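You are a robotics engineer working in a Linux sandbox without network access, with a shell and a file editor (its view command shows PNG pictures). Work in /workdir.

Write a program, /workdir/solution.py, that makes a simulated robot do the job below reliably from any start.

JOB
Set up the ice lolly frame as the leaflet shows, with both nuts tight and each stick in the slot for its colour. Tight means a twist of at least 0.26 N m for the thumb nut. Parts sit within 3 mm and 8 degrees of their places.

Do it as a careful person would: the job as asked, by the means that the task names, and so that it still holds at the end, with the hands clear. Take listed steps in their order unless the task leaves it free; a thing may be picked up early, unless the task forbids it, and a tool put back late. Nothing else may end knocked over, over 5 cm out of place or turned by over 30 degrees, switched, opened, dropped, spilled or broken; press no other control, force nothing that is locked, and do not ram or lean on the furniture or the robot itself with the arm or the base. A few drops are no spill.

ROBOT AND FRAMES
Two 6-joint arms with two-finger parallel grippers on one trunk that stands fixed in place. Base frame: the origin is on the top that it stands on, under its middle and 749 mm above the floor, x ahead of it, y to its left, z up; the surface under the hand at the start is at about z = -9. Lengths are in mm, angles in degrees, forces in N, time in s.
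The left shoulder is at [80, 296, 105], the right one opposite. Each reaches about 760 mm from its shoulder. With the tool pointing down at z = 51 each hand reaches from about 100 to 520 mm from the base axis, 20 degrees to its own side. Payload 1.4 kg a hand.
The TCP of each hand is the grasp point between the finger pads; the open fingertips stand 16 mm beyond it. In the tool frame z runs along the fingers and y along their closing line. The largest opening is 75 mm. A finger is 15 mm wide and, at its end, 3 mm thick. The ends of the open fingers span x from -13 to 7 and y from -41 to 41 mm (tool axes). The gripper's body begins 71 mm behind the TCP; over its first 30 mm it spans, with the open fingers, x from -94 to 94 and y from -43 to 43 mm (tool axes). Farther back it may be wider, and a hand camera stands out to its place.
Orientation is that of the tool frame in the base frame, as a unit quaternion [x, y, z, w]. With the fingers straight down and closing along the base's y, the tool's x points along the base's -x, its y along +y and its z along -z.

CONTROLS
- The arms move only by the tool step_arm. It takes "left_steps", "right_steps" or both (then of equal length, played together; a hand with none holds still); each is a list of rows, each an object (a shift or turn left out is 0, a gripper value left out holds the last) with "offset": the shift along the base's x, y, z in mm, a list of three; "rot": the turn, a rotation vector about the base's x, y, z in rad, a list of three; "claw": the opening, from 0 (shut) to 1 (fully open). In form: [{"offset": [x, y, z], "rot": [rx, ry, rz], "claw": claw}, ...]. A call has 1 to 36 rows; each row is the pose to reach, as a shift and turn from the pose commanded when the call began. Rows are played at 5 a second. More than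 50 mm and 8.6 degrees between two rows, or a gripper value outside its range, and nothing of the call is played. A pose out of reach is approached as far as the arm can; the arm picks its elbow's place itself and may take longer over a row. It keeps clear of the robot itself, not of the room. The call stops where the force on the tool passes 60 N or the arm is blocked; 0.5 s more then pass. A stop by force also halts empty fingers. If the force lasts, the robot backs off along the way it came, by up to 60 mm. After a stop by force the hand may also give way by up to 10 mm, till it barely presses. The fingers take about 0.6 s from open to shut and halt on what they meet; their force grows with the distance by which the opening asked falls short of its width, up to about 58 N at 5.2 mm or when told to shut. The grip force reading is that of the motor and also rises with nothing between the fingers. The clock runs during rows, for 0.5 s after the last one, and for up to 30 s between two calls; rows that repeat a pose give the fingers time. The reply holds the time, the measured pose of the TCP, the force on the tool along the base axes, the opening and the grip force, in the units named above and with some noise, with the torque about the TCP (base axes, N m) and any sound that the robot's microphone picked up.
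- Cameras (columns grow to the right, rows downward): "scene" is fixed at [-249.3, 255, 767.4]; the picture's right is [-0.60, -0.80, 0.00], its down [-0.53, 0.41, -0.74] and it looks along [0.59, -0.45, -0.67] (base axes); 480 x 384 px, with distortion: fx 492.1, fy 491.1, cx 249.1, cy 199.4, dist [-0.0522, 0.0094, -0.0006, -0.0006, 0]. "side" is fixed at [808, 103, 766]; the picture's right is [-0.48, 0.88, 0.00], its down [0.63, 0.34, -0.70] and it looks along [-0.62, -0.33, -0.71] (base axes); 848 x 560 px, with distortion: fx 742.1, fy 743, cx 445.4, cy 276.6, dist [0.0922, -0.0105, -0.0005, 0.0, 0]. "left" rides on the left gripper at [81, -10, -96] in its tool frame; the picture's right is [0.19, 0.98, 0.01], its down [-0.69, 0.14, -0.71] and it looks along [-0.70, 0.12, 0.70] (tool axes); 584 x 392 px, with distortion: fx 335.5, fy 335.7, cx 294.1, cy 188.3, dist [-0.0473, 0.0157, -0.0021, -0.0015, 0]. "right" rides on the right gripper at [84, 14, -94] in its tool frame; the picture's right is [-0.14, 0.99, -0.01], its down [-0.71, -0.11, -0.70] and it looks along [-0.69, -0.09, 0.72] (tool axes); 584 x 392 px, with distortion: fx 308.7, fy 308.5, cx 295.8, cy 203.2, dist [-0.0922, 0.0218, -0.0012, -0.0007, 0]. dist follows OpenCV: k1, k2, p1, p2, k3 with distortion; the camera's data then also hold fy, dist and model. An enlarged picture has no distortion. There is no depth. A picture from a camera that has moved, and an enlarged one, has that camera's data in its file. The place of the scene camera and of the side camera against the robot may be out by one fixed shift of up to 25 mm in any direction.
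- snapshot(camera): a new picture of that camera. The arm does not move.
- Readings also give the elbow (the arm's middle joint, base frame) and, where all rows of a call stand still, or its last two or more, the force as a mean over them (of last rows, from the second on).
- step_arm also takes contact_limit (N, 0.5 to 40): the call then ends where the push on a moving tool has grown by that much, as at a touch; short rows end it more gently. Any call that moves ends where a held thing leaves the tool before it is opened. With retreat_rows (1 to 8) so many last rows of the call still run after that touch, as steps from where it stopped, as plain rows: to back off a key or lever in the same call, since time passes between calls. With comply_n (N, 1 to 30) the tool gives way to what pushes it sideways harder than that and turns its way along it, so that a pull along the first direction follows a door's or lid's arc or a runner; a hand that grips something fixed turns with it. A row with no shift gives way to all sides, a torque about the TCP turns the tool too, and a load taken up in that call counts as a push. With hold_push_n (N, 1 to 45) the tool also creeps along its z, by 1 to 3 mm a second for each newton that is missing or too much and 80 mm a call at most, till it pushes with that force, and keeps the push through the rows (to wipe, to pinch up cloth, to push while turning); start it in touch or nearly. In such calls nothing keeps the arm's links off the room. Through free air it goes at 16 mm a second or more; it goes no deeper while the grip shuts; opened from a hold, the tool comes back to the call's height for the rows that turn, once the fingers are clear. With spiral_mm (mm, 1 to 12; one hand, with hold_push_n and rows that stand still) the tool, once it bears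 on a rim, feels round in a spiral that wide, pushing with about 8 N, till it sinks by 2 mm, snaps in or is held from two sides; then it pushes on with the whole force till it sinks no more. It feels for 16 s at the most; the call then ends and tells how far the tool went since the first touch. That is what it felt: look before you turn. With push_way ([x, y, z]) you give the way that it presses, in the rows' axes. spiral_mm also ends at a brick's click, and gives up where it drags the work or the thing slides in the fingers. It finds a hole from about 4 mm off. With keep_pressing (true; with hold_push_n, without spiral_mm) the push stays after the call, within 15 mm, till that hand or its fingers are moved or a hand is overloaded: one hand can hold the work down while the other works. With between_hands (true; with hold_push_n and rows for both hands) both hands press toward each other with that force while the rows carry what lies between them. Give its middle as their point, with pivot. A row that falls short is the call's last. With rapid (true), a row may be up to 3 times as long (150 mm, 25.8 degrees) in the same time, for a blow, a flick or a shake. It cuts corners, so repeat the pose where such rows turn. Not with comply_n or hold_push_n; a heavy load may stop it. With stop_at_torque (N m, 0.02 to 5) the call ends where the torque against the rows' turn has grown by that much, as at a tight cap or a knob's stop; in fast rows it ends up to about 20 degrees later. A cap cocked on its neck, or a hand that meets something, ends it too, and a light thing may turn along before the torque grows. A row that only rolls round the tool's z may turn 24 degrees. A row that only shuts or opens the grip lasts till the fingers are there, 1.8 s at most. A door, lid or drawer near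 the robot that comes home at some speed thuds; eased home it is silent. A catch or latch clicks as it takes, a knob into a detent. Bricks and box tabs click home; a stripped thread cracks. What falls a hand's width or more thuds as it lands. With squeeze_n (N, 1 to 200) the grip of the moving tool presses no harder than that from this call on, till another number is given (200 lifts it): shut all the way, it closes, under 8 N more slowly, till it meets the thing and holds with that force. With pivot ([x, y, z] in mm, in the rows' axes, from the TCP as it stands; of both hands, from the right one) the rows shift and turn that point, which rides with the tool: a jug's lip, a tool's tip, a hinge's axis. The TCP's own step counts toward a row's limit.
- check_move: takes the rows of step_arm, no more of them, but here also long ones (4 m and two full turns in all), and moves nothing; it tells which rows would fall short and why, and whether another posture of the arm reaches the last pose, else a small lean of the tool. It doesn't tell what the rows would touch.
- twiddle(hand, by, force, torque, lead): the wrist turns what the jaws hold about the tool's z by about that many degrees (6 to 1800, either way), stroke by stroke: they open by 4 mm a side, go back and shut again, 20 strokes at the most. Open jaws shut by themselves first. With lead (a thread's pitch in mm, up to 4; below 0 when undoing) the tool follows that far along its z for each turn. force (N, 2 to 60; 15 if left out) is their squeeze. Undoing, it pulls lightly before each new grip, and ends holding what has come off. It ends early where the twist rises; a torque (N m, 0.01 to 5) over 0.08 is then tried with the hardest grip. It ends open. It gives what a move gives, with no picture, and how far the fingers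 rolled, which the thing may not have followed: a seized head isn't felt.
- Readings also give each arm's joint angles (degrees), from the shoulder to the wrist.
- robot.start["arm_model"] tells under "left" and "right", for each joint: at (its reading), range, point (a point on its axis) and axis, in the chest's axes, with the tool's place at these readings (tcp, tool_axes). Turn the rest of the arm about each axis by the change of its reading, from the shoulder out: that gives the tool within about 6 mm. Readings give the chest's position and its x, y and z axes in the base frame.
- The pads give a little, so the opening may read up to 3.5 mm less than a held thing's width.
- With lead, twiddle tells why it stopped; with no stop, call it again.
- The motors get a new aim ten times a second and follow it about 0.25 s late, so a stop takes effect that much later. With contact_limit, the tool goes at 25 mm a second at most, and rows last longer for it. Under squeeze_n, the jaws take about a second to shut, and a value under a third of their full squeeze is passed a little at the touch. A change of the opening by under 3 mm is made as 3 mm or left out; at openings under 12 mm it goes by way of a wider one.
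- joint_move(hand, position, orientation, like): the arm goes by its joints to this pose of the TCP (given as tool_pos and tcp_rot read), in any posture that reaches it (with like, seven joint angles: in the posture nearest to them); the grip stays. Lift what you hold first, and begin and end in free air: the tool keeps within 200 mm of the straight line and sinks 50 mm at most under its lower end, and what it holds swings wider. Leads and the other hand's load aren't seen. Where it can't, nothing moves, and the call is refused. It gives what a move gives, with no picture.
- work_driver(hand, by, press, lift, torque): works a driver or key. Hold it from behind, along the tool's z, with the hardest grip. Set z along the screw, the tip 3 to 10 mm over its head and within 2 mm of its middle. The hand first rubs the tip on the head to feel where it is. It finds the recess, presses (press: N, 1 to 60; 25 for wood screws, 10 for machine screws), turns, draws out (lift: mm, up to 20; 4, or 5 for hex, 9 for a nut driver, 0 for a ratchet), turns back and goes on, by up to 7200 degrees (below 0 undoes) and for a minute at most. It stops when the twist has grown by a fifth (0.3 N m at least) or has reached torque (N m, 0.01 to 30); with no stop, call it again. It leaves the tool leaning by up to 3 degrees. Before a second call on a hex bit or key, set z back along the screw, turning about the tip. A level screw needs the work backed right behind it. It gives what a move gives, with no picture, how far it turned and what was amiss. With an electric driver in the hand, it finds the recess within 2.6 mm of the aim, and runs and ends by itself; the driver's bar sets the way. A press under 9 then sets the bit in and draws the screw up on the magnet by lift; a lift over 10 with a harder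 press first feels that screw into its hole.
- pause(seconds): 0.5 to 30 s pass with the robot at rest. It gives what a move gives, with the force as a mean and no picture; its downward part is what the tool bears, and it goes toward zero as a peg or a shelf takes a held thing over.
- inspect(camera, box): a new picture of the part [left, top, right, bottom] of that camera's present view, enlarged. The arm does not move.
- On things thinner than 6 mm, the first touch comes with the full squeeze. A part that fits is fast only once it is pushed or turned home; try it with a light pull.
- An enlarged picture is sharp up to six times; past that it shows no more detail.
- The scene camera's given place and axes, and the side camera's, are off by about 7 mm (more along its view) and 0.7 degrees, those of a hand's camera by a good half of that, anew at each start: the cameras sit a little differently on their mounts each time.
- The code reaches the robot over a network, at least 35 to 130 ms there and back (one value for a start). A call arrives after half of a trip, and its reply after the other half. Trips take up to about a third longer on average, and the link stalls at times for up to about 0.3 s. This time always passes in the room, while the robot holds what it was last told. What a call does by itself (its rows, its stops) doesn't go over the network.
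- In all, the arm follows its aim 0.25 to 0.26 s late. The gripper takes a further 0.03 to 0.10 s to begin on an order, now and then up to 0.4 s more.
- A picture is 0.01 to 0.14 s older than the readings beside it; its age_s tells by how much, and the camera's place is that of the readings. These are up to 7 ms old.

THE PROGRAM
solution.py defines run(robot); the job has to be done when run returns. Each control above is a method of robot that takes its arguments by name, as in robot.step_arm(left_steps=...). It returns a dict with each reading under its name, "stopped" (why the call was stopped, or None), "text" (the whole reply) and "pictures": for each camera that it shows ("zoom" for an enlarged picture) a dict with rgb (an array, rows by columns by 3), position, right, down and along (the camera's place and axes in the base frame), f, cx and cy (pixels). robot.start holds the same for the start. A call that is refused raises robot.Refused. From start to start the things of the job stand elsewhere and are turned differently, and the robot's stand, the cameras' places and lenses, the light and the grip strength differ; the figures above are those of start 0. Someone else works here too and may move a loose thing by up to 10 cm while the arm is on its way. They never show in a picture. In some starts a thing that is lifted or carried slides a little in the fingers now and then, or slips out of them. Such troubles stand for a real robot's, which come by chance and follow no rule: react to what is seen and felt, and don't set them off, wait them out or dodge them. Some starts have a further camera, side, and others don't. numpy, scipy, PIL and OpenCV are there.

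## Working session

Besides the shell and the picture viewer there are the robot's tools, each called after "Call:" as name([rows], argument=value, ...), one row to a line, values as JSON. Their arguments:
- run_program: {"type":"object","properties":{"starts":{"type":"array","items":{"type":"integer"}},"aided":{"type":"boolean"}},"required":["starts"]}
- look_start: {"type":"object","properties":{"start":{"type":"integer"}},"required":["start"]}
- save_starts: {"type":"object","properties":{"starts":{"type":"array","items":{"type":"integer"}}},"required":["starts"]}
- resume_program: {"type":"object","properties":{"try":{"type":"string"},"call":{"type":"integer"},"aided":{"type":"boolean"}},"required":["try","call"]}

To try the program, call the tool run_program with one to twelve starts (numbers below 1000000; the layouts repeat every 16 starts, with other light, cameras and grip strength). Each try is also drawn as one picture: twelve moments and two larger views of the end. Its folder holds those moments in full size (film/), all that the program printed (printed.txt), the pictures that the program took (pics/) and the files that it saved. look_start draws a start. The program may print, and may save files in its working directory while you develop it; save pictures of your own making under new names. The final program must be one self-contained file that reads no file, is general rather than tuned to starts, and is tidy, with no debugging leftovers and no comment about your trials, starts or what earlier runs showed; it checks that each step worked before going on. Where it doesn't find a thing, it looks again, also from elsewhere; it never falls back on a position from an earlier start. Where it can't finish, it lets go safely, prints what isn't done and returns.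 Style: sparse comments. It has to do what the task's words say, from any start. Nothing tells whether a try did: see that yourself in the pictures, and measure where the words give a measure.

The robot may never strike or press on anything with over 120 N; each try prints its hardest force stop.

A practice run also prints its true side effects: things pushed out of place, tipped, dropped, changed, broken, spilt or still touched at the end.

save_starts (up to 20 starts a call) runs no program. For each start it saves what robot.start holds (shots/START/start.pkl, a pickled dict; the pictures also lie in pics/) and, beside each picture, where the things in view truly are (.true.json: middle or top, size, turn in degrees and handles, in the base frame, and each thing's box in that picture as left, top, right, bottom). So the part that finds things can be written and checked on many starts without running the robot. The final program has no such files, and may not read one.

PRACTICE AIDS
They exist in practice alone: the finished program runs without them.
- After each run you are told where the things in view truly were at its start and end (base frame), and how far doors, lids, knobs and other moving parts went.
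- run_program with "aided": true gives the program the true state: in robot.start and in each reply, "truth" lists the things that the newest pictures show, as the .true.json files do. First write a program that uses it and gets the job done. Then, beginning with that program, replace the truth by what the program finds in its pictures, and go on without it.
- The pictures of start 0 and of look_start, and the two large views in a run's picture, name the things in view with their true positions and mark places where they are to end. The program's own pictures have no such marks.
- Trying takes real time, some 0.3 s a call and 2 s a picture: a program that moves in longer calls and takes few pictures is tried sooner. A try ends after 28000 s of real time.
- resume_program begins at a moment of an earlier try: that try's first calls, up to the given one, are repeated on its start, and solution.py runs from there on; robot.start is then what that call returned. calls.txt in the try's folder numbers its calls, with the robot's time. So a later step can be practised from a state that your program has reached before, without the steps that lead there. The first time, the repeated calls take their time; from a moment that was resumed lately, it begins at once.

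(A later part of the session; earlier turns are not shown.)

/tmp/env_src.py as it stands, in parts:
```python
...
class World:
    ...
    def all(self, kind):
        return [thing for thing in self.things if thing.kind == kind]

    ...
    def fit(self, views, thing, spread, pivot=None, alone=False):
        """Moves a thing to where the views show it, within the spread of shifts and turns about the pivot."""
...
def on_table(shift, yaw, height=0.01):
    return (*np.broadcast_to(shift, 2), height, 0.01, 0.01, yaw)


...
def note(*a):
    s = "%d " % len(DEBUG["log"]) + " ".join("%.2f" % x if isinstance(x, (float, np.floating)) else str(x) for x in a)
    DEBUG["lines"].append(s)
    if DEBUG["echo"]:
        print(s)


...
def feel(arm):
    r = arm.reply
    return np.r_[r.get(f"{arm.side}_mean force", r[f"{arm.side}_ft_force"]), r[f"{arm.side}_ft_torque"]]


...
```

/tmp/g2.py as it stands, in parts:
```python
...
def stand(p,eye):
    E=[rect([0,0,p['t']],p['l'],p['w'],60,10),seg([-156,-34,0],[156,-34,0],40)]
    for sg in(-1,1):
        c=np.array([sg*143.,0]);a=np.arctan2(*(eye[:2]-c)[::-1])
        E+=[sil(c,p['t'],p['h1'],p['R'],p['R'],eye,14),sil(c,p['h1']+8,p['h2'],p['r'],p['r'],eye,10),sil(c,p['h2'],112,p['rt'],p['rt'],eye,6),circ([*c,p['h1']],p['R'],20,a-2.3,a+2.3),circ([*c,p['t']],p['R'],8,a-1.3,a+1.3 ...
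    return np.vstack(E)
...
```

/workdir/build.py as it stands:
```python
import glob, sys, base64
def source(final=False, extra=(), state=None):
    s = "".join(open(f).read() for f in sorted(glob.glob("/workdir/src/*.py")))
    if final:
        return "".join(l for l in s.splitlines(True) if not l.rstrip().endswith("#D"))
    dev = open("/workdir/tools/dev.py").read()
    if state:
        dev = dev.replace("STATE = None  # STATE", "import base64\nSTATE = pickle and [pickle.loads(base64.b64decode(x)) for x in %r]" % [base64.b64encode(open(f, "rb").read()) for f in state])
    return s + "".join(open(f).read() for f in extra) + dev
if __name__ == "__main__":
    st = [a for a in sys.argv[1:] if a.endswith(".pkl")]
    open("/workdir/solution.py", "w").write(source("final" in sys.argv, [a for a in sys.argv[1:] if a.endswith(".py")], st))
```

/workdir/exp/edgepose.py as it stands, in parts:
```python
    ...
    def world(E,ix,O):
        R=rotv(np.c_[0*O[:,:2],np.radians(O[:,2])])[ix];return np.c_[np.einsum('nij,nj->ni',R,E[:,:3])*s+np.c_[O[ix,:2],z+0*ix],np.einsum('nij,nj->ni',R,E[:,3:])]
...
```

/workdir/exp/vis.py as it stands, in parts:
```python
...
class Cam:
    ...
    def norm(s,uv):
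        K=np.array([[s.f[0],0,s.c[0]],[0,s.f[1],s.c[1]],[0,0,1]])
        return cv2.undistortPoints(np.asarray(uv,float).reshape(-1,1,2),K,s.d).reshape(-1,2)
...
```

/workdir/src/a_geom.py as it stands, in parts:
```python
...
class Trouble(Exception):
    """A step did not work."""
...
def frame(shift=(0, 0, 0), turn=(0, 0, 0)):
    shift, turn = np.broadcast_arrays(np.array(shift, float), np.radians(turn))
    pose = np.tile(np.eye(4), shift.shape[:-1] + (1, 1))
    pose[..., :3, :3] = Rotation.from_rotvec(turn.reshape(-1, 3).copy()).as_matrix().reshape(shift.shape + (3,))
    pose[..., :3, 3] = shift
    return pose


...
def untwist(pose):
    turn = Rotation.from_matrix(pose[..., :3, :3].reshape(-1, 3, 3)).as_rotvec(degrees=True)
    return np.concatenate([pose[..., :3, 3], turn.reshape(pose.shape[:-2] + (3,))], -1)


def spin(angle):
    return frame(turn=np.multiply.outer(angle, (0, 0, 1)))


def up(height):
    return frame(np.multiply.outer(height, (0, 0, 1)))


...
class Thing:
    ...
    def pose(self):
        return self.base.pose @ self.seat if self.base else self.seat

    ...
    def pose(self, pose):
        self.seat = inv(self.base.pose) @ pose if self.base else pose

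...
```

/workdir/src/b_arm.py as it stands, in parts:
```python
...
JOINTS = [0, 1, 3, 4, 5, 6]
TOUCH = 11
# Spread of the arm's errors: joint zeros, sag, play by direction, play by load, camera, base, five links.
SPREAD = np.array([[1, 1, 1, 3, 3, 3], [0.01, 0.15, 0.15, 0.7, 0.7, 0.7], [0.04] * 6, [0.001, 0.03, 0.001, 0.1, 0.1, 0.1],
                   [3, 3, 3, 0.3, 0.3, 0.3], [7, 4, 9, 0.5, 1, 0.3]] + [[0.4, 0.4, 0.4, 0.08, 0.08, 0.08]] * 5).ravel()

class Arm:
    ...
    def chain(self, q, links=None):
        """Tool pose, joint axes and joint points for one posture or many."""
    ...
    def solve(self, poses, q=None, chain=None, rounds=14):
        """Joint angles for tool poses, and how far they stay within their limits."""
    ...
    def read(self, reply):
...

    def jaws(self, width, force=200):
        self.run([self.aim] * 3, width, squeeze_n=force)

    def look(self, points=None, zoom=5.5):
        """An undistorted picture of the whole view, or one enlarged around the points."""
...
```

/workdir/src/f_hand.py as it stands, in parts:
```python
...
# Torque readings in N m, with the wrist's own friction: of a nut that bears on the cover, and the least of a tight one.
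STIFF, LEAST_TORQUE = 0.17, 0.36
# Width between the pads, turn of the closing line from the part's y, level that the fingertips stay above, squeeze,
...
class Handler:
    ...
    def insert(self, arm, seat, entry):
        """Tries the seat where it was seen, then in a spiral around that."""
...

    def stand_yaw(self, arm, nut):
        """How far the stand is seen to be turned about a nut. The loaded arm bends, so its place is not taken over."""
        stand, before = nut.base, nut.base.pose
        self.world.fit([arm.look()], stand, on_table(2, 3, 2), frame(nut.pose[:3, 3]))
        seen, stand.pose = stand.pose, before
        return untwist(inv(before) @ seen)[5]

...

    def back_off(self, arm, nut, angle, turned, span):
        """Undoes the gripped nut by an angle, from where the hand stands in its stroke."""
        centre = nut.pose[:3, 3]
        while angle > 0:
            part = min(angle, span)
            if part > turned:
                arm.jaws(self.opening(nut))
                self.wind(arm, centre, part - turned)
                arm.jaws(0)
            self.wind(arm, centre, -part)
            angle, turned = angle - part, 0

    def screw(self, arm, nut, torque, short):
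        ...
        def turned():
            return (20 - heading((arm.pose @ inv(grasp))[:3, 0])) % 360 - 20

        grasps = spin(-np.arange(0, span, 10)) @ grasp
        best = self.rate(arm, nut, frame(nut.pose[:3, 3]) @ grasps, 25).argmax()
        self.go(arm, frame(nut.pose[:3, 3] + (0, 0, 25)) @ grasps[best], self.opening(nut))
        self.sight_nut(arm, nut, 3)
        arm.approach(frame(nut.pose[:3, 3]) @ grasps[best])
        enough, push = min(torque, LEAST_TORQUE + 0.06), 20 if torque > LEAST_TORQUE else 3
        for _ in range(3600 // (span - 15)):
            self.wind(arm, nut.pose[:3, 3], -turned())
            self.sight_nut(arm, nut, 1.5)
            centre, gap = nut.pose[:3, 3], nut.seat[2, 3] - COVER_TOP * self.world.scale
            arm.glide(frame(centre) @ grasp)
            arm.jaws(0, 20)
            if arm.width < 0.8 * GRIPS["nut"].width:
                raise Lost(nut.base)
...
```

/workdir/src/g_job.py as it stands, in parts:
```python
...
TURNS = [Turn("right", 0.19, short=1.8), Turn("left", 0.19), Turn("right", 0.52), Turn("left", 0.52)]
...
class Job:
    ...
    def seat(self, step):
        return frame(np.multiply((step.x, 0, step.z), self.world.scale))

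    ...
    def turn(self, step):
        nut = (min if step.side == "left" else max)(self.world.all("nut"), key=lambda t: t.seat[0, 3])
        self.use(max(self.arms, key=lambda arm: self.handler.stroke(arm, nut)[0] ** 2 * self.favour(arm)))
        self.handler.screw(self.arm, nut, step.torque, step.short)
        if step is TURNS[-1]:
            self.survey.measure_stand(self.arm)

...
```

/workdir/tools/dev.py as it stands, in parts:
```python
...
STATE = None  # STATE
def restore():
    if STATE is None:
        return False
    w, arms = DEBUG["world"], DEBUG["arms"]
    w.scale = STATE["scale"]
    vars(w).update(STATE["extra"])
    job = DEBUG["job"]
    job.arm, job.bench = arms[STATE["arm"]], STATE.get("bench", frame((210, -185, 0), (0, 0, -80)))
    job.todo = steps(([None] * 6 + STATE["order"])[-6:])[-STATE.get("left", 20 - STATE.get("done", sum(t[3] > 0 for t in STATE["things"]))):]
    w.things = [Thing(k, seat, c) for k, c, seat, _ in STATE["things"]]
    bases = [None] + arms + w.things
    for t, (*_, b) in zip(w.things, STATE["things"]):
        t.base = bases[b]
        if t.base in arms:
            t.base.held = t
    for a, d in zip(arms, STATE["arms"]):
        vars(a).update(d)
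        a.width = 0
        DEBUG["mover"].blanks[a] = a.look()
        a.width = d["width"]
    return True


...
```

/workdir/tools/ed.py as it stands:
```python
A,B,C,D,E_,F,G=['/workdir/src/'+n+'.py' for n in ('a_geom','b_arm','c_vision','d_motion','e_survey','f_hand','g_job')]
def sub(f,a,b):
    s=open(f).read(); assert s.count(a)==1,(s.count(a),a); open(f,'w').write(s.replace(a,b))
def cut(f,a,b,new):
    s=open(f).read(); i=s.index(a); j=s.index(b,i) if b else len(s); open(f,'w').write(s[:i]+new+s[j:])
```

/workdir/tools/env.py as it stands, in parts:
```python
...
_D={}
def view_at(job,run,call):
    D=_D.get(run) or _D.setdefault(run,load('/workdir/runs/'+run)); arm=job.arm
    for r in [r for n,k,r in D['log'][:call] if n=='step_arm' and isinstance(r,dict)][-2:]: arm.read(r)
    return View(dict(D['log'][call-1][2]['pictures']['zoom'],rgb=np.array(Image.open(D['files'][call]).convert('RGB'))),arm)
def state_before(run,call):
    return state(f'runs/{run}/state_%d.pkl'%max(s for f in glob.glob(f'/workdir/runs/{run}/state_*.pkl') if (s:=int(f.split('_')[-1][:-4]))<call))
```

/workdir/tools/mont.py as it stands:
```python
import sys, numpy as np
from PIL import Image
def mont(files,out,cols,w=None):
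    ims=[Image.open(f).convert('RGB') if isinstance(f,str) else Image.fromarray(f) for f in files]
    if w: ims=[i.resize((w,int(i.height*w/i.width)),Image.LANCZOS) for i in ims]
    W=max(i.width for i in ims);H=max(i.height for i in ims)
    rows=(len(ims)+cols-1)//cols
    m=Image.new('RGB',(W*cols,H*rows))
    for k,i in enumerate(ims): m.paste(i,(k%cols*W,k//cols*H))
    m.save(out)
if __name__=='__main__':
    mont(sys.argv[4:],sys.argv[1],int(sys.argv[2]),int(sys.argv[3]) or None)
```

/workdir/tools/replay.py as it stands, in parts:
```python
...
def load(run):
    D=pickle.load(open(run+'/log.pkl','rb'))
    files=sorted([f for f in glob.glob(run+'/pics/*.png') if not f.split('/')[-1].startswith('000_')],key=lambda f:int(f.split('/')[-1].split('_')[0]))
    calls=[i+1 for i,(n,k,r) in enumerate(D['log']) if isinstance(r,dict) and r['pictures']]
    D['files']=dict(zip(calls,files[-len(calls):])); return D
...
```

```bash
cd /workdir; grep -E "TRIAL| step " runs/040_start136/notes.txt | sed 's/  */ /g; s/\[ /[/g' | cut -c1-170; grep -E " tighten " runs/040_start136/notes.txt | sed 's/  */ /g' | cut -c1-100
```

```text
69 TRIAL yaw 0 toolx vs inward 179.25 push 0 M 0 [0.67 -0.09 0.03 0.01 0.24 0. ] [1.33 0.2 0.4 0.18 -0.03 0.06]
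71 step 1.50 [-3.3 1.3 -0.2 -0.32 -0.35 0.15] -0.03 [1.46 -0.03 0.42 0.11 -0.03 0.29]
73 step 3.00 [-2.3 0.6 0.4 -0.21 -0.3 0.22] -0.14 [1.5 -0.14 0.47 0.13 -0. 1.82]
75 step 4.50 [-1. -0.9 0.6 0.03 -0.25 0.2 ] -0.22 [1.41 -0.31 0.33 0.12 0.09 3.25]
77 step 6.00 [-2.8 -0.4 -0.1 -0.06 -0.4 0.35] -0.41 [1.66 -0.47 0.67 -0.01 0.08 4. ]
79 step 7.50 [-3.7 -1.1 -0.5 0.14 -0.3 0.36] -2.27 [1.41 -0.45 0.52 -0.06 0.07 5.83]
92 TRIAL yaw 0 toolx vs inward -177.63 push 20 M 0 [1.8 0.4 22.9 -0.14 0.14 0.05] [-0.7 1.14 3.91 -0.64 -0.69 -0.04]
94 step 1.50 [-0.8 0.4 20. -0.19 0.02 0.18] -0.63 [-0.45 0.16 5.06 -0.89 -0.66 0.13]
96 step 3.00 [0.2 -0.8 21.7 -0.3 0.32 0.32] -0.67 [-0.39 0.45 4.38 -0.75 -0.66 0.29]
98 step 4.50 [-0.2 -0.6 21.7 -0.2 0.3 0.43] -1.99 [-0.36 0.51 4.59 -0.77 -0.57 1.8 ]
111 TRIAL yaw 45 toolx vs inward 138.79 push 20 M 0 [-1.8 -0.8 24.1 0.23 -0.25 0.08] [-1.05 0.22 3.26 -0.65 -0.27 -0.45]
113 step 1.50 [0.7 -1.2 26. 0.22 0.32 0.19] -0.37 [-0.04 0.35 3.04 -0.6 -0.33 -0.25]
115 step 3.00 [-0.5 -0.2 26.8 0.04 0.07 0.39] -1.44 [-0.17 -0.01 2.82 -0.6 -0.34 0.86]
128 TRIAL yaw 90 toolx vs inward 95.08 push 20 M 0 [-1.5 0.3 26.1 0.24 -0.19 -0.03] [-1.2 -0.12 2.67 -0.22 -0.14 -0.18]
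130 step 1.50 [0.3 1.5 27.6 0.06 0.07 0.27] -0.19 [-0.76 -0.72 2.35 -0.35 -0.2 0.13]
132 step 3.00 [2.3 1. 26.5 0.09 0.27 0.4 ] -0.27 [-0.68 -0.65 2.61 -0.29 -0.08 0.5 ]
134 step 4.50 [0.5 0.2 26.2 -0.05 -0.01 0.33] -1.38 [-0.68 -1. 2.45 -0.22 -0.06 1.78]
147 TRIAL yaw 135 toolx vs inward 51.14 push 20 M 0 [1.4 1.1 25.6 -0.27 0.38 0.09] [-2.05 -1.12 3.01 0.17 -0.37 -0.33]
149 step 1.50 [2.2 -0.3 25.7 -0.29 0.45 0.32] 0.09 [-1.36 -1.74 3.72 0.21 -0.27 -0.16]
151 step 3.00 [3.4 2.1 26.4 -0.33 0.51 0.4 ] -0.49 [-1.32 -2.2 3.89 0.22 -0.33 0.48]
153 step 4.50 [1.5 2.7 25.9 -0.36 0.16 0.33] -2.11 [-1.99 -2.47 3.17 0.17 -0.41 2.1 ]
166 TRIAL yaw 180 toolx vs inward 8.41 push 20 M 0 [0.3 1.3 25. -0.17 -0.02 -0.12] [-3.03 -1.51 3.96 0.9 -0.39 -0.1 ]
168 step 1.50 [2. 0.2 24.8 -0.1 0.33 0.14] -0.22 [-2.69 -2.18 3.77 0.92 -0.38 -0.06]
170 step 3.00 [4. -0.7 26.3 -0.09 0.82 0.4 ] -0.80 [-2.39 -3.15 4.02 0.66 -0.47 0.75]
172 step 4.50 [2. -0.9 24.5 -0.07 0.32 0.42] -1.40 [-2.46 -3.22 4.25 0.68 -0.69 1.6 ]
185 TRIAL yaw 90 toolx vs inward 98.85 push 20 M 0.60 [2.1 0.4 25.8 0.63 0.17 0.01] [-0.32 -2.32 3.07 0.1 -0.09 -0.02]
187 step 1.50 [1.8 3.7 25.7 0.03 0.15 0.26] -0.04 [-0.47 -2.47 2.85 0.16 -0.18 0.18]
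189 step 3.00 [1.5 3.3 23.7 0.15 0.09 0.44] -0.26 [-0.57 -2.48 2.9 0.21 0. 0.56]
191 step 4.50 [-0.6 0.9 25.4 0.62 -0.01 0.37] -1.50 [-0.53 -2.72 2.81 0.23 -0.15 1.78]
204 TRIAL yaw 0 toolx vs inward -169.09 push 20 M 0.40 [-0.6 0.8 22.2 0.12 -0.28 0.04] [0.49 0.59 4.21 -0.65 -0.47 -0.32]
206 step 1.50 [-0.7 0.1 20.6 0.11 -0.05 0.21] -0.57 [0.65 0.53 4.12 -0.61 -0.5 -0.1 ]
208 step 3.00 [-3.4 0.3 19.3 0.16 -0.63 0.38] -0.74 [0.54 0.12 4.86 -0.81 -0.52 0.91]
210 step 4.50 [-3.1 0.1 18.6 0.01 -0.75 0.49] -2.39 [0.77 -0.27 4.93 -0.95 -0.41 2.1 ]
223 TRIAL yaw 90 toolx vs inward 102.50 push 12 M 0.60 [-2.9 1.8 13. 0.22 -0.46 0.08] [-0.56 -1.78 1.57 0.08 0.04 -0.18]
225 step 1.50 [2.5 0.5 15.7 0.5 0.11 0.18] -0.06 [-0.43 -1.68 1.47 0.18 -0.06 0.06]
227 step 3.00 [2.9 1.3 16.9 0.74 0.24 0.4 ] -0.16 [-0.35 -1.75 1.42 0.19 -0.11 0.19]
229 step 4.50 [1. 0.7 15.9 0.72 -0.1 0.31] -2.14 [0.07 -2.22 1.43 0.18 -0.11 2.22]
242 TRIAL yaw 90 toolx vs inward 104.85 push 30 M 0 [0.4 1. 29.7 -0.08 0.15 0.02] [-0.35 -0.43 6.3 -0.57 0.46 -0.28]
244 step 1.50 [-1.3 1.7 30.8 -0.31 -0.13 0.3 ] -0.23 [-0.49 -0.72 6.47 -0.57 0.53 -0.06]
246 step 3.00 [-4.2 3.5 30.3 -0.53 -0.52 0.54] -0.31 [-1.15 -0.91 6.25 -0.58 0.55 0.13]
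248 step 4.50 [-1.4 1.3 31. 0.03 0.1 0.49] -0.99 [-0.33 -1.17 6.45 -0.56 0.42 1.03]
250 step 6.00 [-1.8 2.3 29.2 -0.14 0.06 0.4 ] -3.21 [-0.43 -1.5 6.5 -0.5 0.28 3.28]
263 TRIAL yaw 0 toolx vs inward -162.02 push 30 M 0 [2. 1.4 32.5 -0.18 0. 0.11] [-0.83 1.52 6.91 -1.24 -0.99 -0.18]
265 step 1.50 [-3. -1.1 29. -0.01 -0.58 0.38] 0.37 [-0.99 1.42 6.84 -1.29 -1. -0.1 ]
267 step 3.00 [-3.1 -0.7 28.9 -0.11 -0.59 0.48] -0.30 [-1.31 1.05 7.06 -1.33 -1.04 0.68]
269 step 4.50 [-2.6 -1.1 29.3 -0.1 -0.44 0.68] -0.95 [-1.4 1.13 7.06 -1.25 -0.96 1.23]
282 TRIAL yaw 90 toolx vs inward 109.09 push 0 M 0 [-0.54 -0.11 -0.01 0.23 -0.1 -0.07] [0.51 -0.51 0.52 -0.19 0.09 -0.06]
284 step 1.50 [2.9 0.8 1.8 -0.12 0.24 0.22] -0.24 [0.33 -1.05 0.49 -0.09 0. 0.18]
286 step 3.00 [-3.8 2. -0.5 -0.19 -0.17 0.29] -1.01 [-0.01 -1.5 0.64 -0.15 0.17 0.98]
288 step 4.50 [1.2 0. 1.7 0.14 0.04 0.32] -2.10 [0.42 -1.2 0.58 -0.12 0.16 2.11]
301 TRIAL yaw 0 toolx vs inward -159.16 push 0 M 0 [-0.17 0.43 0.02 -0.1 -0.04 0.05] [0.96 -0.23 0.4 -0.08 -0.17 -0.32]
303 step 1.50 [-4. -0.2 -0.5 0.04 -0.31 0.26] -0.07 [1.07 -0.34 0.53 -0.09 -0.17 -0.18]
305 step 3.00 [0.6 0.3 -0.1 -0.15 -0.21 0.31] -1.48 [1.01 -0.4 0.63 -0.17 -0.05 1.27]
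50 tighten 0.00 0.60 [ 1.6 2. 3. -0.42 -0.38 0.16] 0.00 0.81
51 tighten 3.00 0.60 [ 3.1 -1.7 1.4 0.36 0.39 0.07] 0.00 0.75
52 tighten 6.00 1.00 [-1.4 1.1 1. 0. 0.45 0.14] 0.00 0.99
53 tighten 9.00 1.50 [ 0.3 -1.4 4.6 0.43 0.43 0.14] 0.00 0.75
54 tighten 12.00 1.10 [-1.1 2.2 1.7 -0.07 0.1 0.13] 0.00 0.77
55 tighten 15.00 1.43 [-0.5 0.2 1.8 -0.02 0.17 0.2 ] 0.00 0.89
56 tighten 18.00 1.73 [-2.8 2.5 -0.2 -0.02 0.07 0.22] 0.00 0.97
```

```bash
cd /workdir && cat > tools/rise.py <<'E'
import sys; sys.path.insert(0,'/workdir/tools')
from env import *
run,a,b=sys.argv[1],int(sys.argv[2]),int(sys.argv[3])
job=state_before(run,a); w,arm=job.world,job.arm; stand=w.all('stand')[0]
N=[l.split() for l in open(f'/workdir/runs/{run}/notes.txt') if len(l.split())>1 and l.split()[0].isdigit() and a<=int(l.split()[0])<=b]
for l in N:
    c=int(l[0])
    if l[1]=='nut':
        v=view_at(job,run,c); nut=min(w.all('nut'),key=lambda t:norm((t.pose-arm.pose)[:3,3]))
        w.fit([v],stand,on_table(3,3,0.01),frame(nut.pose[:3,3]))
    if l[1]=='stroke':
        arm.read(_D[run]['log'][c-1][2]) if 0 else None
        import env; arm.read(env._D[run]['log'][c-1][2]); place=arm.pose[:3,3]; print('stroke',c)
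    if l[1]=='tighten' and float(l[2])>0 and env._D[run]['log'][c-1][0]=='inspect':
        v=view_at(job,run,c); v.pose=frame(place-arm.pose[:3,3])@v.pose; before=stand.pose
        q=w.fit([v],stand,on_table(2,3,2),frame(nut.pose[:3,3])); seen,stand.pose=stand.pose,before
        print(c,l[2],'F %.0f T %.2f'%(arm.force,arm.torque),'sink %.1f'%(place-arm.pose[:3,3])[2],'q %.2f'%q,untwist(inv(before)@seen)[2::3])
E
export OMP_NUM_THREADS=1; python3 tools/rise.py 039_start136 488 620; python3 tools/rise.py 039_start133 470 600
```

```text
stroke 507
stroke 525
531 3.00 F 20 T 0.14 sink 1.3 q 0.78 [-1.4  0. ]
533 6.00 F 20 T 0.12 sink 1.4 q 0.82 [-0.68 -0.73]
535 9.00 F 20 T 0.12 sink 1.5 q 0.82 [-0.42 -1.  ]
537 12.00 F 17 T 0.08 sink 1.3 q 0.77 [ 0.12 -1.37]
stroke 544
550 3.00 F 17 T 0.20 sink 0.8 q 0.78 [-1.73 -0.91]
552 6.00 F 20 T 0.22 sink 1.2 q 0.78 [-1.02 -0.95]
554 9.00 F 19 T 0.25 sink 1.1 q 0.75 [-1.35 -0.73]
556 12.00 F 18 T 0.25 sink 1.2 q 0.77 [-1.74 -1.33]
558 15.00 F 19 T 0.39 sink 1.4 q 0.77 [-2.31 -3.12]
stroke 564
570 3.00 F 22 T 0.25 sink 3.3 q 0.62 [-2.85 -2.43]
572 6.00 F 23 T 0.32 sink 4.8 q 0.59 [-0.08 -4.03]
stroke 578
585 3.00 F 34 T 0.24 sink 6.5 q 0.64 [-0.08 -3.05]
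587 6.00 F 31 T 0.36 sink 6.6 q 0.54 [ 0.55 -5.44]
stroke 593
600 3.00 F 24 T 0.29 sink 4.8 q 0.57 [-3.89 -0.67]
602 6.00 F 25 T 0.30 sink 5.5 q 0.58 [-3.85 -3.5 ]
stroke 608
615 3.00 F 32 T 0.34 sink 6.6 q 0.53 [-0.29 -2.29]
617 6.00 F 36 T 0.20 sink 7.1 q 0.53 [ 0.2  -4.82]
stroke 487
stroke 494
500 3.00 F 19 T 0.15 sink 1.6 q 0.76 [ 0.58 -1.18]
502 6.00 F 18 T 0.18 sink 1.7 q 0.79 [ 0.42 -1.2 ]
504 9.00 F 17 T 0.21 sink 1.8 q 0.78 [ 0.26 -1.21]
506 12.00 F 20 T 0.25 sink 2.0 q 0.79 [ 0.59 -1.21]
508 15.00 F 19 T 0.24 sink 2.0 q 0.79 [ 0.2  -1.19]
510 18.00 F 20 T 0.29 sink 2.2 q 0.78 [ 0.85 -1.27]
512 21.00 F 22 T 0.23 sink 2.3 q 0.76 [ 0.68 -1.23]
514 24.00 F 16 T 0.23 sink 2.2 q 0.76 [ 0.46 -1.18]
516 27.00 F 22 T 0.27 sink 2.5 q 0.77 [ 0.33 -1.23]
518 30.00 F 19 T 0.19 sink 2.5 q 0.77 [ 0.52 -1.24]
520 33.00 F 20 T 0.31 sink 2.7 q 0.77 [ 0.32 -1.25]
522 36.00 F 21 T 0.28 sink 2.8 q 0.74 [ 0.75 -1.27]
524 39.00 F 17 T 0.29 sink 2.8 q 0.77 [ 0.94 -1.31]
526 42.00 F 20 T 0.30 sink 3.1 q 0.79 [ 1.15 -1.36]
528 45.00 F 21 T 0.30 sink 3.1 q 0.80 [ 1.1  -1.34]
530 48.00 F 20 T 0.36 sink 3.2 q 0.80 [ 1.18 -1.28]
532 51.00 F 21 T 0.35 sink 3.3 q 0.81 [ 1.35 -1.28]
534 54.00 F 18 T 0.31 sink 3.4 q 0.81 [ 1.21 -1.27]
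536 57.00 F 21 T 0.37 sink 3.1 q 0.81 [ 1.47 -1.25]
538 60.00 F 18 T 0.38 sink 3.4 q 0.79 [ 1.37 -1.33]
540 63.00 F 18 T 0.40 sink 3.8 q 0.82 [ 1.78 -1.29]
542 66.00 F 19 T 0.45 sink 3.9 q 0.83 [ 1.99 -1.26]
544 69.00 F 20 T 0.43 sink 3.7 q 0.85 [ 2.3  -1.28]
546 72.00 F 21 T 0.45 sink 4.2 q 0.86 [ 2.12 -1.3 ]
stroke 557
563 3.00 F 15 T 0.30 sink 2.1 q 0.78 [ 0.31 -2.07]
565 6.00 F 17 T 0.22 sink 2.8 q 0.77 [ 0.67 -2.12]
567 9.00 F 17 T 0.20 sink 3.6 q 0.69 [ 1.65 -2.03]
569 12.00 F 16 T 0.18 sink 4.1 q 0.75 [ 3.02 -2.34]
571 15.00 F 19 T 0.09 sink 5.2 q 0.71 [ 4.21 -2.03]
stroke 577
582 3.00 F 6 T 0.28 sink 1.4 q 0.79 [ 0.29 -3.2 ]
584 6.00 F 10 T 0.31 sink 1.6 q 0.76 [ 0.19 -3.18]
586 9.00 F 13 T 0.22 sink 2.3 q 0.75 [ 0.07 -3.47]
588 12.00 F 10 T 0.15 sink 2.4 q 0.75 [ 3.15 -3.18]
590 15.00 F 11 T 0.20 sink 2.8 q 0.76 [ 2.75 -3.26]
592 18.00 F 12 T 0.30 sink 3.2 q 0.76 [ 2.37 -3.24]
594 21.00 F 14 T 0.34 sink 3.2 q 0.74 [ 2.28 -3.11]
596 24.00 F 10 T 0.50 sink 3.3 q 0.73 [ 2.35 -3.15]
598 27.00 F 12 T 0.49 sink 3.7 q 0.75 [ 2.77 -3.15]
```

```bash
cd /workdir && python3 - <<'E'
import sys; sys.path.insert(0,'tools')
from ed import *
sub(B,"""TOUCH = 11
""","""TOUCH = 11
# By how many degrees each joint gives way to 1 N m.
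GIVE = np.array([0.3, 0.24, 0.24, 6, 6, 6])
""")
sub(B,'''    def jaws(self, width, force=200):''','''    def bear_down(self, pose, forces):
        """Aims past a pose so that the soft joints press straight down there, with each of the forces in turn."""
        q, room = self.solve(pose, self.q)
        if room < -2:
            raise Trouble(f"the {self.side} arm does not reach")
        tool, axes, points = self.chain(q)
        levers = np.cross(axes, points - tool[:3, 3])[:, 2] / 1000
        self.run(np.clip(q + np.outer(forces, GIVE * levers), self.limits[0] + 0.5, self.limits[1] - 0.5))

    def jaws(self, width, force=200):''')
cut(F,"    def stand_yaw(self, arm, nut):","    def back_off(",'''    def watch_stand(self, arm, nut, tool):
        """How far the stand is seen to have risen in the grip and turned. The loaded arm bends: the hand is still at the tool pose."""
        stand, before, view = nut.base, nut.base.pose, arm.look()
        view.pose = frame((tool - arm.pose)[:3, 3]) @ view.pose
        self.world.fit([view], stand, (2, 2, 2, 0.5, 0.5, 3), frame(nut.pose[:3, 3]))
        seen, stand.pose = stand.pose, before
        return untwist(inv(nut.pose) @ seen @ nut.seat)[[2, 5]]

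    def tighten(self, arm, nut, torque, push, room):
        """Turns on in small steps, bearing down so that the stand stays. Returns the torque reached and what gave way."""
        arm.jaws(0)
        stand, axis, start = nut.base, frame(nut.pose[:3, 3]), arm.pose
        readings, means, gave = [0], [0], None
        unloaded = seen = self.watch_stand(arm, nut, start)
        arm.bear_down(start, np.linspace(0, push, 6))
        for angle in np.arange(2, room, 2):
            tool = axis @ spin(-angle) @ inv(axis) @ start
            arm.bear_down(tool, [push] * 2)
            seen = self.watch_stand(arm, nut, tool)
            rise, yaw = seen - unloaded
            note("   tighten", angle, push, feel(arm), yaw, (start - arm.pose)[2, 3], rise)  #D
            if rise > 3.3 or (start - arm.pose)[2, 3] > 4 + push / 6 or len(means) - np.argmax(means) > 15:
                gave = arm
                break
            readings.append(arm.torque)
            means.append(max(np.mean(readings[-2:]), arm.torque / 1.25))
            gave = stand if yaw < -1.6 else None
            if gave or means[-1] > torque or angle > 10 and max(readings[-2:]) < 0.14:
                break
        turned = spin(untwist(arm.pose @ inv(start))[5])
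        arm.bear_down(axis @ up(min(unloaded[0] - seen[0], 0)) @ turned @ inv(axis) @ start, np.linspace(push, 0, 5))
        if seen[1] < -1:
            stand.pose = axis @ spin(seen[1]) @ inv(axis) @ stand.pose
        note("   reached", max(means), "stand" if gave is stand else gave and "pads")  #D
        return max(means), gave

''')
E
cat > exp/turns.py <<'E'


# ---- practice only: stop after the nuts
_do1 = Job.do
def _do_turns(self, step):
    _do1(self, step)
    if step is TURNS[-1]:
        del self.todo[1:]
Job.do = _do_turns
E
python3 tools/lint.py; python3 build.py runs/039_start136/state_487.pkl runs/039_start133/state_467.pkl exp/turns.py; ls runs/039_start13[389]/state_[45]*
```

```text
never used []
unknown attrs []
1974 lines; long: [1668]
runs/039_start133/state_467.pkl
runs/039_start133/state_550.pkl
runs/039_start138/state_430.pkl
runs/039_start138/state_550.pkl
runs/039_start139/state_455.pkl
runs/039_start139/state_51.pkl
```

Call:
resume_program(try="039_start136", call=487, aided=true)

```text
start 136: the program ran to its end; ended at 1041 s after 146 calls; force stops 0; side effects: none; picture: runs/041_start136/film.png
truly, at the start (base frame, mm): mould stand middle [318.0, -206.0, 49.0], turned -89.0 degrees; mould rack middle [205.0, -213.0, -4.0], turned -82.0 degrees; slotted cover middle [438.0, -159.0, -4.0], turned -85.0 degrees; lolly mould middle [202.0, -14.0, 30.0], turned -92.0 degrees; red stick middle [282.0, -431.0, 48.0], turned -81.0 degrees; lolly mould middle [103.0, -10.0, 30.0], turned -84.0 degrees; green stick middle [350.0, -420.0, 48.0], turned -81.0 degrees; lolly mould middle [272.0, 4.0, 30.0], turned -83.0 degrees; yellow stick middle [419.0, -410.0, 48.0], turned -81.0 degrees; lolly mould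 middle [206.0, 63.0, 30.0], turned -94.0 degrees; yellow stick middle [453.0, -405.0, 48.0], turned -81.0 degrees; lolly mould middle [348.0, -6.0, 30.0], turned -87.0 degrees; green stick middle [385.0, -415.0, 48.0], turned -81.0 degrees; lolly mould middle [291.0, 84.0, 30.0], turned -72.0 degrees; red stick middle [316.0, -426.0, 48.0], turned -81.0 degrees; thumb nut middle [244.0, -513.0, -1.0], turned -95.0 degrees
truly, at the end (base frame, mm): mould stand middle [309.0, -209.0, 49.0], turned -98.0 degrees; mould rack middle [308.0, -209.0, 61.0], turned -98.0 degrees; slotted cover middle [308.0, -209.0, 89.0], turned -98.0 degrees; lolly mould middle [293.0, -315.0, 44.0], turned -102.0 degrees; red stick middle [282.0, -431.0, 48.0], turned -81.0 degrees; lolly mould middle [299.0, -273.0, 44.0], turned -87.0 degrees; green stick middle [350.0, -420.0, 48.0], turned -81.0 degrees; lolly mould middle [311.0, -189.0, 44.0], turned -86.0 degrees; yellow stick middle [419.0, -410.0, 48.0], turned -81.0 degrees; lolly mould middle [305.0, -231.0, 44.0], turned -99.0 degrees; yellow stick middle [453.0, -405.0, 48.0], turned -81.0 degrees; lolly mould middle [317.0, -146.0, 44.0], turned -96.0 degrees; green stick middle [385.0, -415.0, 48.0], turned -81.0 degrees; lolly mould middle [323.0, -104.0, 44.0], turned -84.0 degrees; red stick middle [316.0, -426.0, 48.0], turned -81.0 degrees; thumb nut middle [330.0, -65.0, 102.0], turned 47.0 degrees
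The frame is set up.
```

```bash
cd /workdir; grep -E " (tighten|reached|stroke|TROUBLE|OUT) " runs/041_start136/notes.txt | sed 's/  */ /g; s/\[ /[/g' | cut -c1-120
```

```text
24 stroke 204.13 1.09 False 26.60 [-0.9 0.6 0. -0.21 -0.4 0.04]
42 stroke 203.54 0.64 False 26.20 [3.1 -0.5 0.9 -0.1 -0.25 0.14]
48 stroke 14.43 -0.26 True 26.20 [-6.3 -0.2 0.7 -0.1 -0.34 0.27]
53 tighten 2.00 20 [-2. 0.2 22.4 -0.13 -0.06 0.14] -0.09 4.34 0.97
55 tighten 4.00 20 [-0.8 0. 22.1 0.08 0.04 0.17] -0.05 4.15 0.84
57 tighten 6.00 20 [-1.4 -1.2 22.4 0.1 0.06 0.18] 0.10 3.59 0.54
59 tighten 8.00 20 [-0.3 -0.3 24.2 0.21 0.18 0.2 ] 0.13 3.83 0.72
61 tighten 10.00 20 [-2.4 -1.2 21.8 0.02 -0.16 0.21] 0.09 4.00 0.57
63 tighten 12.00 20 [-1.2 3.4 23.1 -0.44 -0.1 0.23] 0.11 3.97 0.99
65 tighten 14.00 20 [-1. 0.9 23.1 0.02 0.14 0.21] 0.24 3.60 1.49
67 tighten 16.00 20 [-1.8 0.8 24.3 -0.06 -0.09 0.2 ] 0.04 3.65 1.29
69 tighten 18.00 20 [-0.8 0.5 24.3 0. 0.14 0.27] -0.00 3.47 1.48
71 tighten 20.00 20 [-1.2 -0.1 24. 0.07 0.07 0.22] 0.03 3.53 1.19
73 tighten 22.00 20 [-1.1 0.9 24.6 0.1 0.08 0.24] 0.05 4.08 1.01
75 tighten 24.00 20 [-2.7 0.1 22.6 -0.06 -0.26 0.48] -0.38 3.77 1.17
77 tighten 26.00 20 [-3. 0.5 22.4 -0.04 -0.22 0.37] -3.20 3.53 1.71
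78 reached 0.42 stand
89 stroke 3.38 -0.42 True 26.60 [2.1 4.4 4.3 -0.24 0.2 -0.31]
94 tighten 2.00 20 [-2.2 -1.3 23. 0.03 -0.34 0.27] -0.08 4.63 0.14
96 tighten 4.00 20 [-1.6 -2.5 22.8 -0.12 -0.18 0.27] -1.31 4.27 0.45
98 tighten 6.00 20 [-0.8 -2.3 23.7 -0.11 0.09 0.45] -1.76 3.90 0.30
99 reached 0.36 stand
104 stroke -1.08 -0.68 True 26.60 [0.15 -0.24 -0.01 0.05 0.04 0.05]
109 tighten 2.00 29 [-2.7 -3.5 26. 0.27 -0.34 0.32] 0.03 8.38 0.14
111 tighten 4.00 29 [-2.7 -4.4 27.5 0.12 -0.45 0.36] -1.27 8.70 0.13
113 tighten 6.00 29 [-1. -2.3 27.6 -0.19 -0.1 0.33] -2.29 8.72 0.39
114 reached 0.34 stand
119 stroke -0.97 -0.85 True 26.60 [-0.45 -0.85 -0.25 0. 0.01 0. ]
124 tighten 2.00 38 [-4.6 -5.2 37.6 0.1 -0.47 0.25] -0.01 9.83 0.16
126 tighten 4.00 38 [-2.9 -3.3 40.3 -0.2 -0.13 0.42] -0.73 9.89 0.17
128 tighten 6.00 38 [-0.8 -1.8 41.9 -0.25 0. 0.43] -2.19 9.72 -0.08
129 reached 0.42 stand
```

```bash
cd /workdir && cat > tools/free.py <<'E'
import sys,pickle,glob; sys.path.insert(0,'/workdir')
import numpy as np
from scipy.spatial.transform import Rotation as R
for run in sorted(glob.glob('/workdir/runs/'+sys.argv[1]+'*')):
    L=pickle.load(open(run+'/log.pkl','rb'))['log']; seq=[]; print(run[14:])
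    for i,(n,k,r) in enumerate(L,1):
        s='left' if 'left_steps' in k else 'right'
        if k.get('stop_at_torque')==0.3 and len(k[s+'_steps'])<4:
            M=R.from_quat(r[s+'_tcp_rot']).as_matrix(); F=np.array(r[s+'_ft_force']); T=r[s+'_ft_torque'][2]
            seq.append((T,T+np.cross(M[:,0]*0.044,F)[2]))
        elif seq:
            print('  ',i,'Tz',' '.join('%2.0f'%(100*a) for a,b in seq),'| t6',' '.join('%2.0f'%(100*b) for a,b in seq)); seq=[]
E
python3 tools/free.py 039
```

```text
039_start128
   415 Tz  7  8  4  8  6  4  4  8 10  6  6  5  9 | t6 -8 -10  4 15 -3 -0  3  2 27 -10 -1 -20 -10
   433 Tz  9  7  6 10  7  7  7  9  2  7  6  7 11 | t6 25 -8 -6 10 -1  3  6  1 -12 -12 -26 -22 -12
   441 Tz 15  8 40 | t6 28 34 16
   468 Tz  4  9  4  6  9  9  5 12  3  9 12 13 14 | t6 -10 -4 22  0  7 14 -3 12 17 -0 -6  1  1
   483 Tz 13 15 13 11 15 12 15 15 16 23 | t6 -3 -9 -5  5 13 11 10 16 10  2
039_start133
   379 Tz  7 12 10  8  1  4  9  7  7  1  8  9  7 | t6 -10  4  7  6 -5  7  7  0  1 11 -0 28 -11
   450 Tz  8  6  8  9  7  7  8  3  5  7  5  4  9 | t6 -4 -14 -13 -5  2 10 14 -3 -6 -8 -14 -18 -9
   460 Tz  9  8 14 12 20 | t6 -8 -20 -1  2  8
   488 Tz 10  9  4  9 10 13 13 12 11  5  7 13 17 | t6 -13 -1  2  7  4 17  8 16  6 16 -4  2 14
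   495 Tz 14 24 | t6  1 30
039_start136
   363 Tz  4  8  4  6  7  6  6  7  3 11  3  9  8 | t6 -16 10 -12 -7  4  5  7  3 -4 11 -17 -7  8
   435 Tz  7  5  6 -2  4  2  7  2 10  5  2  1  8 | t6 -13 -14 -17 -23 -5  2  7  5 -8 -14 -20 -21 -19
   453 Tz -5  5  6  7  2  4  4  5  7  7  9  4  4 | t6 25 -13 -17 -9  1  7 -1 -6  4 -4 -13 -27 37
   471 Tz  5  5  7  4  4  6  6  5  9  3  6  9 10 | t6 -23 -23 -7 -6 13  4 -1  2 -14 -16 -26 -14 -15
   479 Tz  8  8 25 | t6 -4 -6 38
   508 Tz  3  2  9 10  6 10 10 10  8 13  7  7 10 | t6 -0 -18  5  7 -1 12  2 10 -4 -6 -9 -17 12
   526 Tz  6  1  8 10 14 14 11 13 12 12 15 16 18 | t6 -14 14  7  7 15 13  5 19 20 30  2 -3  1
   545 Tz 21 | t6  5
039_start138
   500 Tz  8 13  3 -2  6  6 10  4  7  5  6  2  7 | t6 -16 -18 -20 -20 -6  6 14 -5 -4 -8 -9 -33 -14
   518 Tz  5  5 10  6 11  8  6  8  6  8 10  9 11 | t6 -23 -22 -6 -12  4  4  3  5 -4  0 -25 -26 10
   536 Tz 10  7  9 10 10  7 10  4 10  8  6 10 13 | t6 -15 35 -5 -3 12 -2 13  2 21 -13 -10 -10 -8
   543 Tz 15 21 | t6 25  1
   572 Tz  8  8  7 10  6 10  8 12  6  7  7  8 13 | t6 21  5 -8  1  5  6  6 -0 -6  4 -8 -1 -8
   588 Tz 13  9 11  6 10 11 14  9 16 15 27 | t6 -5 -8 -8 -1 10 19 11  7  5 28  4
039_start139
   341 Tz  5  9  6 10  4  7  9  6  8  8  6  9  4 | t6 -9 -7 -9  3  9 -1 -1 -4 -8 -9 21 -7 -6
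   394 Tz 10  9  9  4  6  8  5 12  6  4  6  6  8 | t6 28 -11 -7 -2 -3  9  6  6 14 -27 -13 -20 -17
   412 Tz  7  8  8  9  9  6  6  2  6  8  1 10 10 | t6 -9 -12 -2 13 -0  2  5  1  9 -15 -19 -17 -4
   430 Tz  7 -1  8  6  6 10  8 13 10  6  7  4  7 | t6 -9  3 -2 -6 -3  8  4  1 -9 -15 -19 26 -22
   448 Tz  8  9 11 12  6  8  8  8 11  8 16 12 23 | t6 -2 -16 -4 -6  3  8  4 -2 -4 -16 -1 33 15
   476 Tz  7  9  8  9  0 10  4  8 10  8 12 10  2 | t6 22 -2  7  3  1  9  3  4  0 14 14  5 -10
   490 Tz  9  8  8  7 12 11 13 11 18 | t6 -5 -5  4 -6 14 13 12 -1  5
   512 Tz 14  9  7 20 | t6  2 -6 -5 18
   532 Tz 13 26 | t6  1 40
039_start141
   425 Tz  4  2  4  4  8  8  6  2 10  7  5  6  9 | t6 15 -7 -18 -10 -2 16 10 -9 -8 -16 -18 -4 -23
   435 Tz 10 14  8 17 26 | t6 -15 -8 -2  7 18
   462 Tz  7  7  8 12 10 11 12  9  6  9 12  5  4 | t6 -13 -3 10 31 17  5 10  3 -10 -10 -3 -15 -12
   475 Tz  7 12 11 11 11 17 15 22 | t6 -2  6  3  6  9 23  5 25
   494 Tz 27 | t6 10
039_start34
   388 Tz  9  1 13  5  7  6 13  8  9 12  8  3  7 | t6 -19 -22 30  5  2  6 11  8  6 -9 -15  4 38
   406 Tz  7 11 10 12  6  9  4 10  9 10  6  7  8 | t6  5 38 15 34 20 16  4  9 23 30 -8  7 -11
   424 Tz  2  7  8  7 10  9  5  8  3  7  4  3  3 | t6 31 -7 -10 15 12 22  6 12 -2 -7  6 20  3
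   442 Tz  7 10  6  9  9 11 13 14  6  8  3 10 10 | t6 -10 -8  3 -1 27 14  8 13  0 -2 23 24 -8
   451 Tz  9 13 10 30 | t6  1 16 -11 35
   479 Tz 12  9 14 11  8  7 15 10  9 15 14  7  7 | t6 -5 -8  2  3  3  5 11  8  6 -1  3 29 -14
   497 Tz 11 12 13 14 13 15 13 14 11 12 16 12 15 | t6 -1  2  1  6  3 18  8 15  1 -1 10 -5 -6
   505 Tz  3 17 22 | t6 13  2 42
   530 Tz  9 17 22 | t6 21  6  8
039_start57
   342 Tz  2  7  5  4  7  7  8  5  1  8  8  9 10 | t6 -1 26 -4 -1  0  5  4 -2 -10 -0 -3 -1 -6
   402 Tz  8  2  6  8 11  6  8  5  3  5  5 -1  9 | t6 -22 -13  7 -7 -1  2  1 -3 -16 -10 -12 -23 -18
   420 Tz 11 11 -4  6  2  7  4  5  4 10  2  3  9 | t6  1 -11 -7 -5 -9 15  4  1  9 -8 -20 24 -7
   431 Tz  5 15 12 16  8 21 | t6 -23  3 -10 15 -1 23
   460 Tz 10  3  7  7 10 12  5 13  6 12  9  9  7 | t6 33 -13 -11 -1 10  6  4  5 -17 13 -3 -10 -16
   478 Tz  2  8 11 11 11 13 11 14 13  0 15  3 16 | t6 -23 -16 -3 -3 10  8  8  6 10 -17 21 19 -9
   486 Tz 16 12 20 | t6  1  2 13
```

```bash
cd /workdir && python3 - <<'E'
import sys; sys.path.insert(0,'tools')
from ed import *
sub(B,'''    def bear_down(self, pose, forces):
        """Aims past a pose so that the soft joints press straight down there, with each of the forces in turn."""
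''','''    def bear_down(self, pose, forces, roll=0):
        """Aims past a pose so that the soft joints press straight down there with each force in turn, and twist by the roll."""
''')
sub(B,'''        self.run(np.clip(q + np.outer(forces, GIVE * levers), self.limits[0] + 0.5, self.limits[1] - 0.5))
''','''        path = q + np.outer(forces, GIVE * levers) - roll * GIVE / GIVE[5] * axes[:, 2]
        self.run(np.clip(path, self.limits[0] + 0.5, self.limits[1] - 0.5))
''')
sub(F,"STIFF, LEAST_TORQUE = 0.17, 0.36","STIFF, LEAST_TORQUE = 0.17, 0.38")
sub(F,"LEAST_TORQUE + 0.06","LEAST_TORQUE + 0.04")
sub(F,'"""How far the stand is seen to have risen in the grip and turned. The loaded arm bends: the hand is still at the tool pose."""',
 '"""How far the stand has risen and turned, as seen from the tool pose; the readings of a loaded arm are off."""')
sub(F,"""        readings, means, gave = [0], [0], None
""","""        readings, means, turned, gave = [0], [0], [0, 0], None

        def turned_by(angle):
            return axis @ spin(-angle) @ inv(axis) @ start

""")
sub(F,"""        for angle in np.arange(2, room, 2):
            tool = axis @ spin(-angle) @ inv(axis) @ start
            arm.bear_down(tool, [push] * 2)
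            seen = self.watch_stand(arm, nut, tool)
""","""        for angle in np.arange(1.5, room, 1.5):
            expected = np.clip(2 * turned[-1] - turned[-2], 0, angle)
            arm.bear_down(turned_by(expected), [push] * 2, angle - expected)
            turned.append(untwist(start @ inv(arm.pose))[5])
            seen = self.watch_stand(arm, nut, turned_by(turned[-1]))
""")
sub(F,"""        turned = spin(untwist(arm.pose @ inv(start))[5])
        arm.bear_down(axis @ up(min(unloaded[0] - seen[0], 0)) @ turned @ inv(axis) @ start, np.linspace(push, 0, 5))
""","""        arm.bear_down(up(min(unloaded[0] - seen[0], 0)) @ turned_by(turned[-1]), np.linspace(push, 0, 5))
""")
sub(F,"(start - arm.pose)[2, 3], rise)  #D","(start - arm.pose)[2, 3], rise, turned[-1])  #D")
sub(F,"np.argmax(means) > 15","np.argmax(means) > 20")
s=open('tools/dev.py').read()
s=s.replace('''    for a, d in zip(arms, STATE["arms"]):
        vars(a).update(d)
        a.width = 0''','''    if job.todo[0] in TURNS[2:]:
        min(w.all("nut"), key=lambda t: t.seat[0, 3]).stiff = True
    for a, d in zip(arms, STATE["arms"]):
        vars(a).update(d)
        a.width = 0''')
open('tools/dev.py','w').write(s)
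E
python3 tools/lint.py; python3 build.py runs/039_start136/state_487.pkl runs/039_start133/state_467.pkl runs/039_start138/state_550.pkl runs/039_start139/state_455.pkl exp/turns.py
cat > tools/tt.sh <<'E'
grep -E " (tighten|reached|stroke|TROUBLE|OUT|REFUSED) " /workdir/runs/$1/notes.txt | sed 's/  */ /g; s/\[ /[/g; s/ tighten//' | cut -c1-120
E
chmod +x tools/tt.sh
```

```text
never used []
unknown attrs []
1979 lines; long: []
```

Call:
resume_program(try="039_start136", call=487, aided=true)

```text
start 136: the program ran to its end; ended at 989 s after 105 calls; force stops 0; side effects: none; picture: runs/042_start136/film.png
truly, at the start (base frame, mm): mould stand middle [318.0, -206.0, 49.0], turned -89.0 degrees; mould rack middle [205.0, -213.0, -4.0], turned -82.0 degrees; slotted cover middle [438.0, -159.0, -4.0], turned -85.0 degrees; lolly mould middle [202.0, -14.0, 30.0], turned -92.0 degrees; red stick middle [282.0, -431.0, 48.0], turned -81.0 degrees; lolly mould middle [103.0, -10.0, 30.0], turned -84.0 degrees; green stick middle [350.0, -420.0, 48.0], turned -81.0 degrees; lolly mould middle [272.0, 4.0, 30.0], turned -83.0 degrees; yellow stick middle [419.0, -410.0, 48.0], turned -81.0 degrees; lolly mould middle [206.0, 63.0, 30.0], turned -94.0 degrees; yellow stick middle [453.0, -405.0, 48.0], turned -81.0 degrees; lolly mould middle [348.0, -6.0, 30.0], turned -87.0 degrees; green stick middle [385.0, -415.0, 48.0], turned -81.0 degrees; lolly mould middle [291.0, 84.0, 30.0], turned -72.0 degrees; red stick middle [316.0, -426.0, 48.0], turned -81.0 degrees; thumb nut middle [244.0, -513.0, -1.0], turned -95.0 degrees
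truly, at the end (base frame, mm): mould stand middle [310.0, -211.0, 49.0], turned -93.0 degrees; mould rack middle [309.0, -211.0, 61.0], turned -93.0 degrees; slotted cover middle [309.0, -211.0, 89.0], turned -93.0 degrees; lolly mould middle [304.0, -318.0, 44.0], turned -97.0 degrees; red stick middle [282.0, -431.0, 48.0], turned -81.0 degrees; lolly mould middle [306.0, -276.0, 44.0], turned -81.0 degrees; green stick middle [350.0, -420.0, 48.0], turned -81.0 degrees; lolly mould middle [309.0, -191.0, 44.0], turned -80.0 degrees; yellow stick middle [419.0, -410.0, 48.0], turned -81.0 degrees; lolly mould middle [308.0, -233.0, 44.0], turned -93.0 degrees; yellow stick middle [453.0, -405.0, 48.0], turned -81.0 degrees; lolly mould middle [311.0, -147.0, 44.0], turned -90.0 degrees; green stick middle [385.0, -415.0, 48.0], turned -81.0 degrees; lolly mould middle [314.0, -105.0, 44.0], turned -78.0 degrees; red stick middle [316.0, -426.0, 48.0], turned -81.0 degrees; thumb nut middle [317.0, -65.0, 102.0], turned 52.0 degrees
The frame is set up.
```

```bash
cd /workdir; tools/tt.sh 042_start136
```

```text
24 stroke 204.53 1.32 False 26.60 [-0.2 0.7 -0.5 -0.08 -0.25 -0.01]
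42 stroke 203.40 0.57 False 26.20 [2.6 -1.4 1. -0.05 -0.29 0.14]
49 stroke 29.93 -0.18 True 26.20 [-1.8 -0.7 -0.5 0.24 0.15 0.22]
54 1.50 20 [0.8 1.3 25. -0.09 0.08 0.16] -0.08 3.41 -0.33 -0.02
56 3.00 20 [0.6 -1.4 24.4 0.31 0.16 0.23] -0.01 3.40 -0.18 0.68
58 4.50 20 [0.1 -1.5 24.5 0.28 0.24 0.28] 0.01 3.86 -0.13 2.39
60 6.00 20 [0.5 2.9 24.8 -0.28 0.19 0.3 ] -0.10 3.62 -0.32 3.96
62 7.50 20 [-1.6 -1. 23.9 0.15 -0.03 0.28] 0.01 4.19 -0.76 5.35
64 9.00 20 [-2.6 -1.3 23.5 -0.04 -0.12 0.57] -0.02 3.98 -1.07 5.46
66 10.50 20 [-0.2 -1.9 25.1 0.27 0.19 0.63] -0.57 3.62 -0.78 6.06
67 reached 0.60 None
77 stroke -0.09 -0.24 True 26.60 [0.45 0.21 0.68 -0.17 0. -0.05]
82 1.50 20 [0.1 0. 25.1 -0.02 0.05 0.18] -0.25 4.62 0.17 0.07
84 3.00 20 [-1.6 -0.8 23.7 -0.28 0.04 0.34] -0.53 5.05 0.18 0.39
86 4.50 20 [-1. 0.5 23.5 -0.13 -0.12 0.48] -1.18 5.39 -0.02 1.19
88 6.00 20 [2.5 2.9 25.7 -0.51 0.18 0.42] -2.27 4.67 0.11 2.51
89 reached 0.45 stand
```

```bash
cd /workdir && python3 build.py && python3 -c "import solution"
```

```text
(no output)
```

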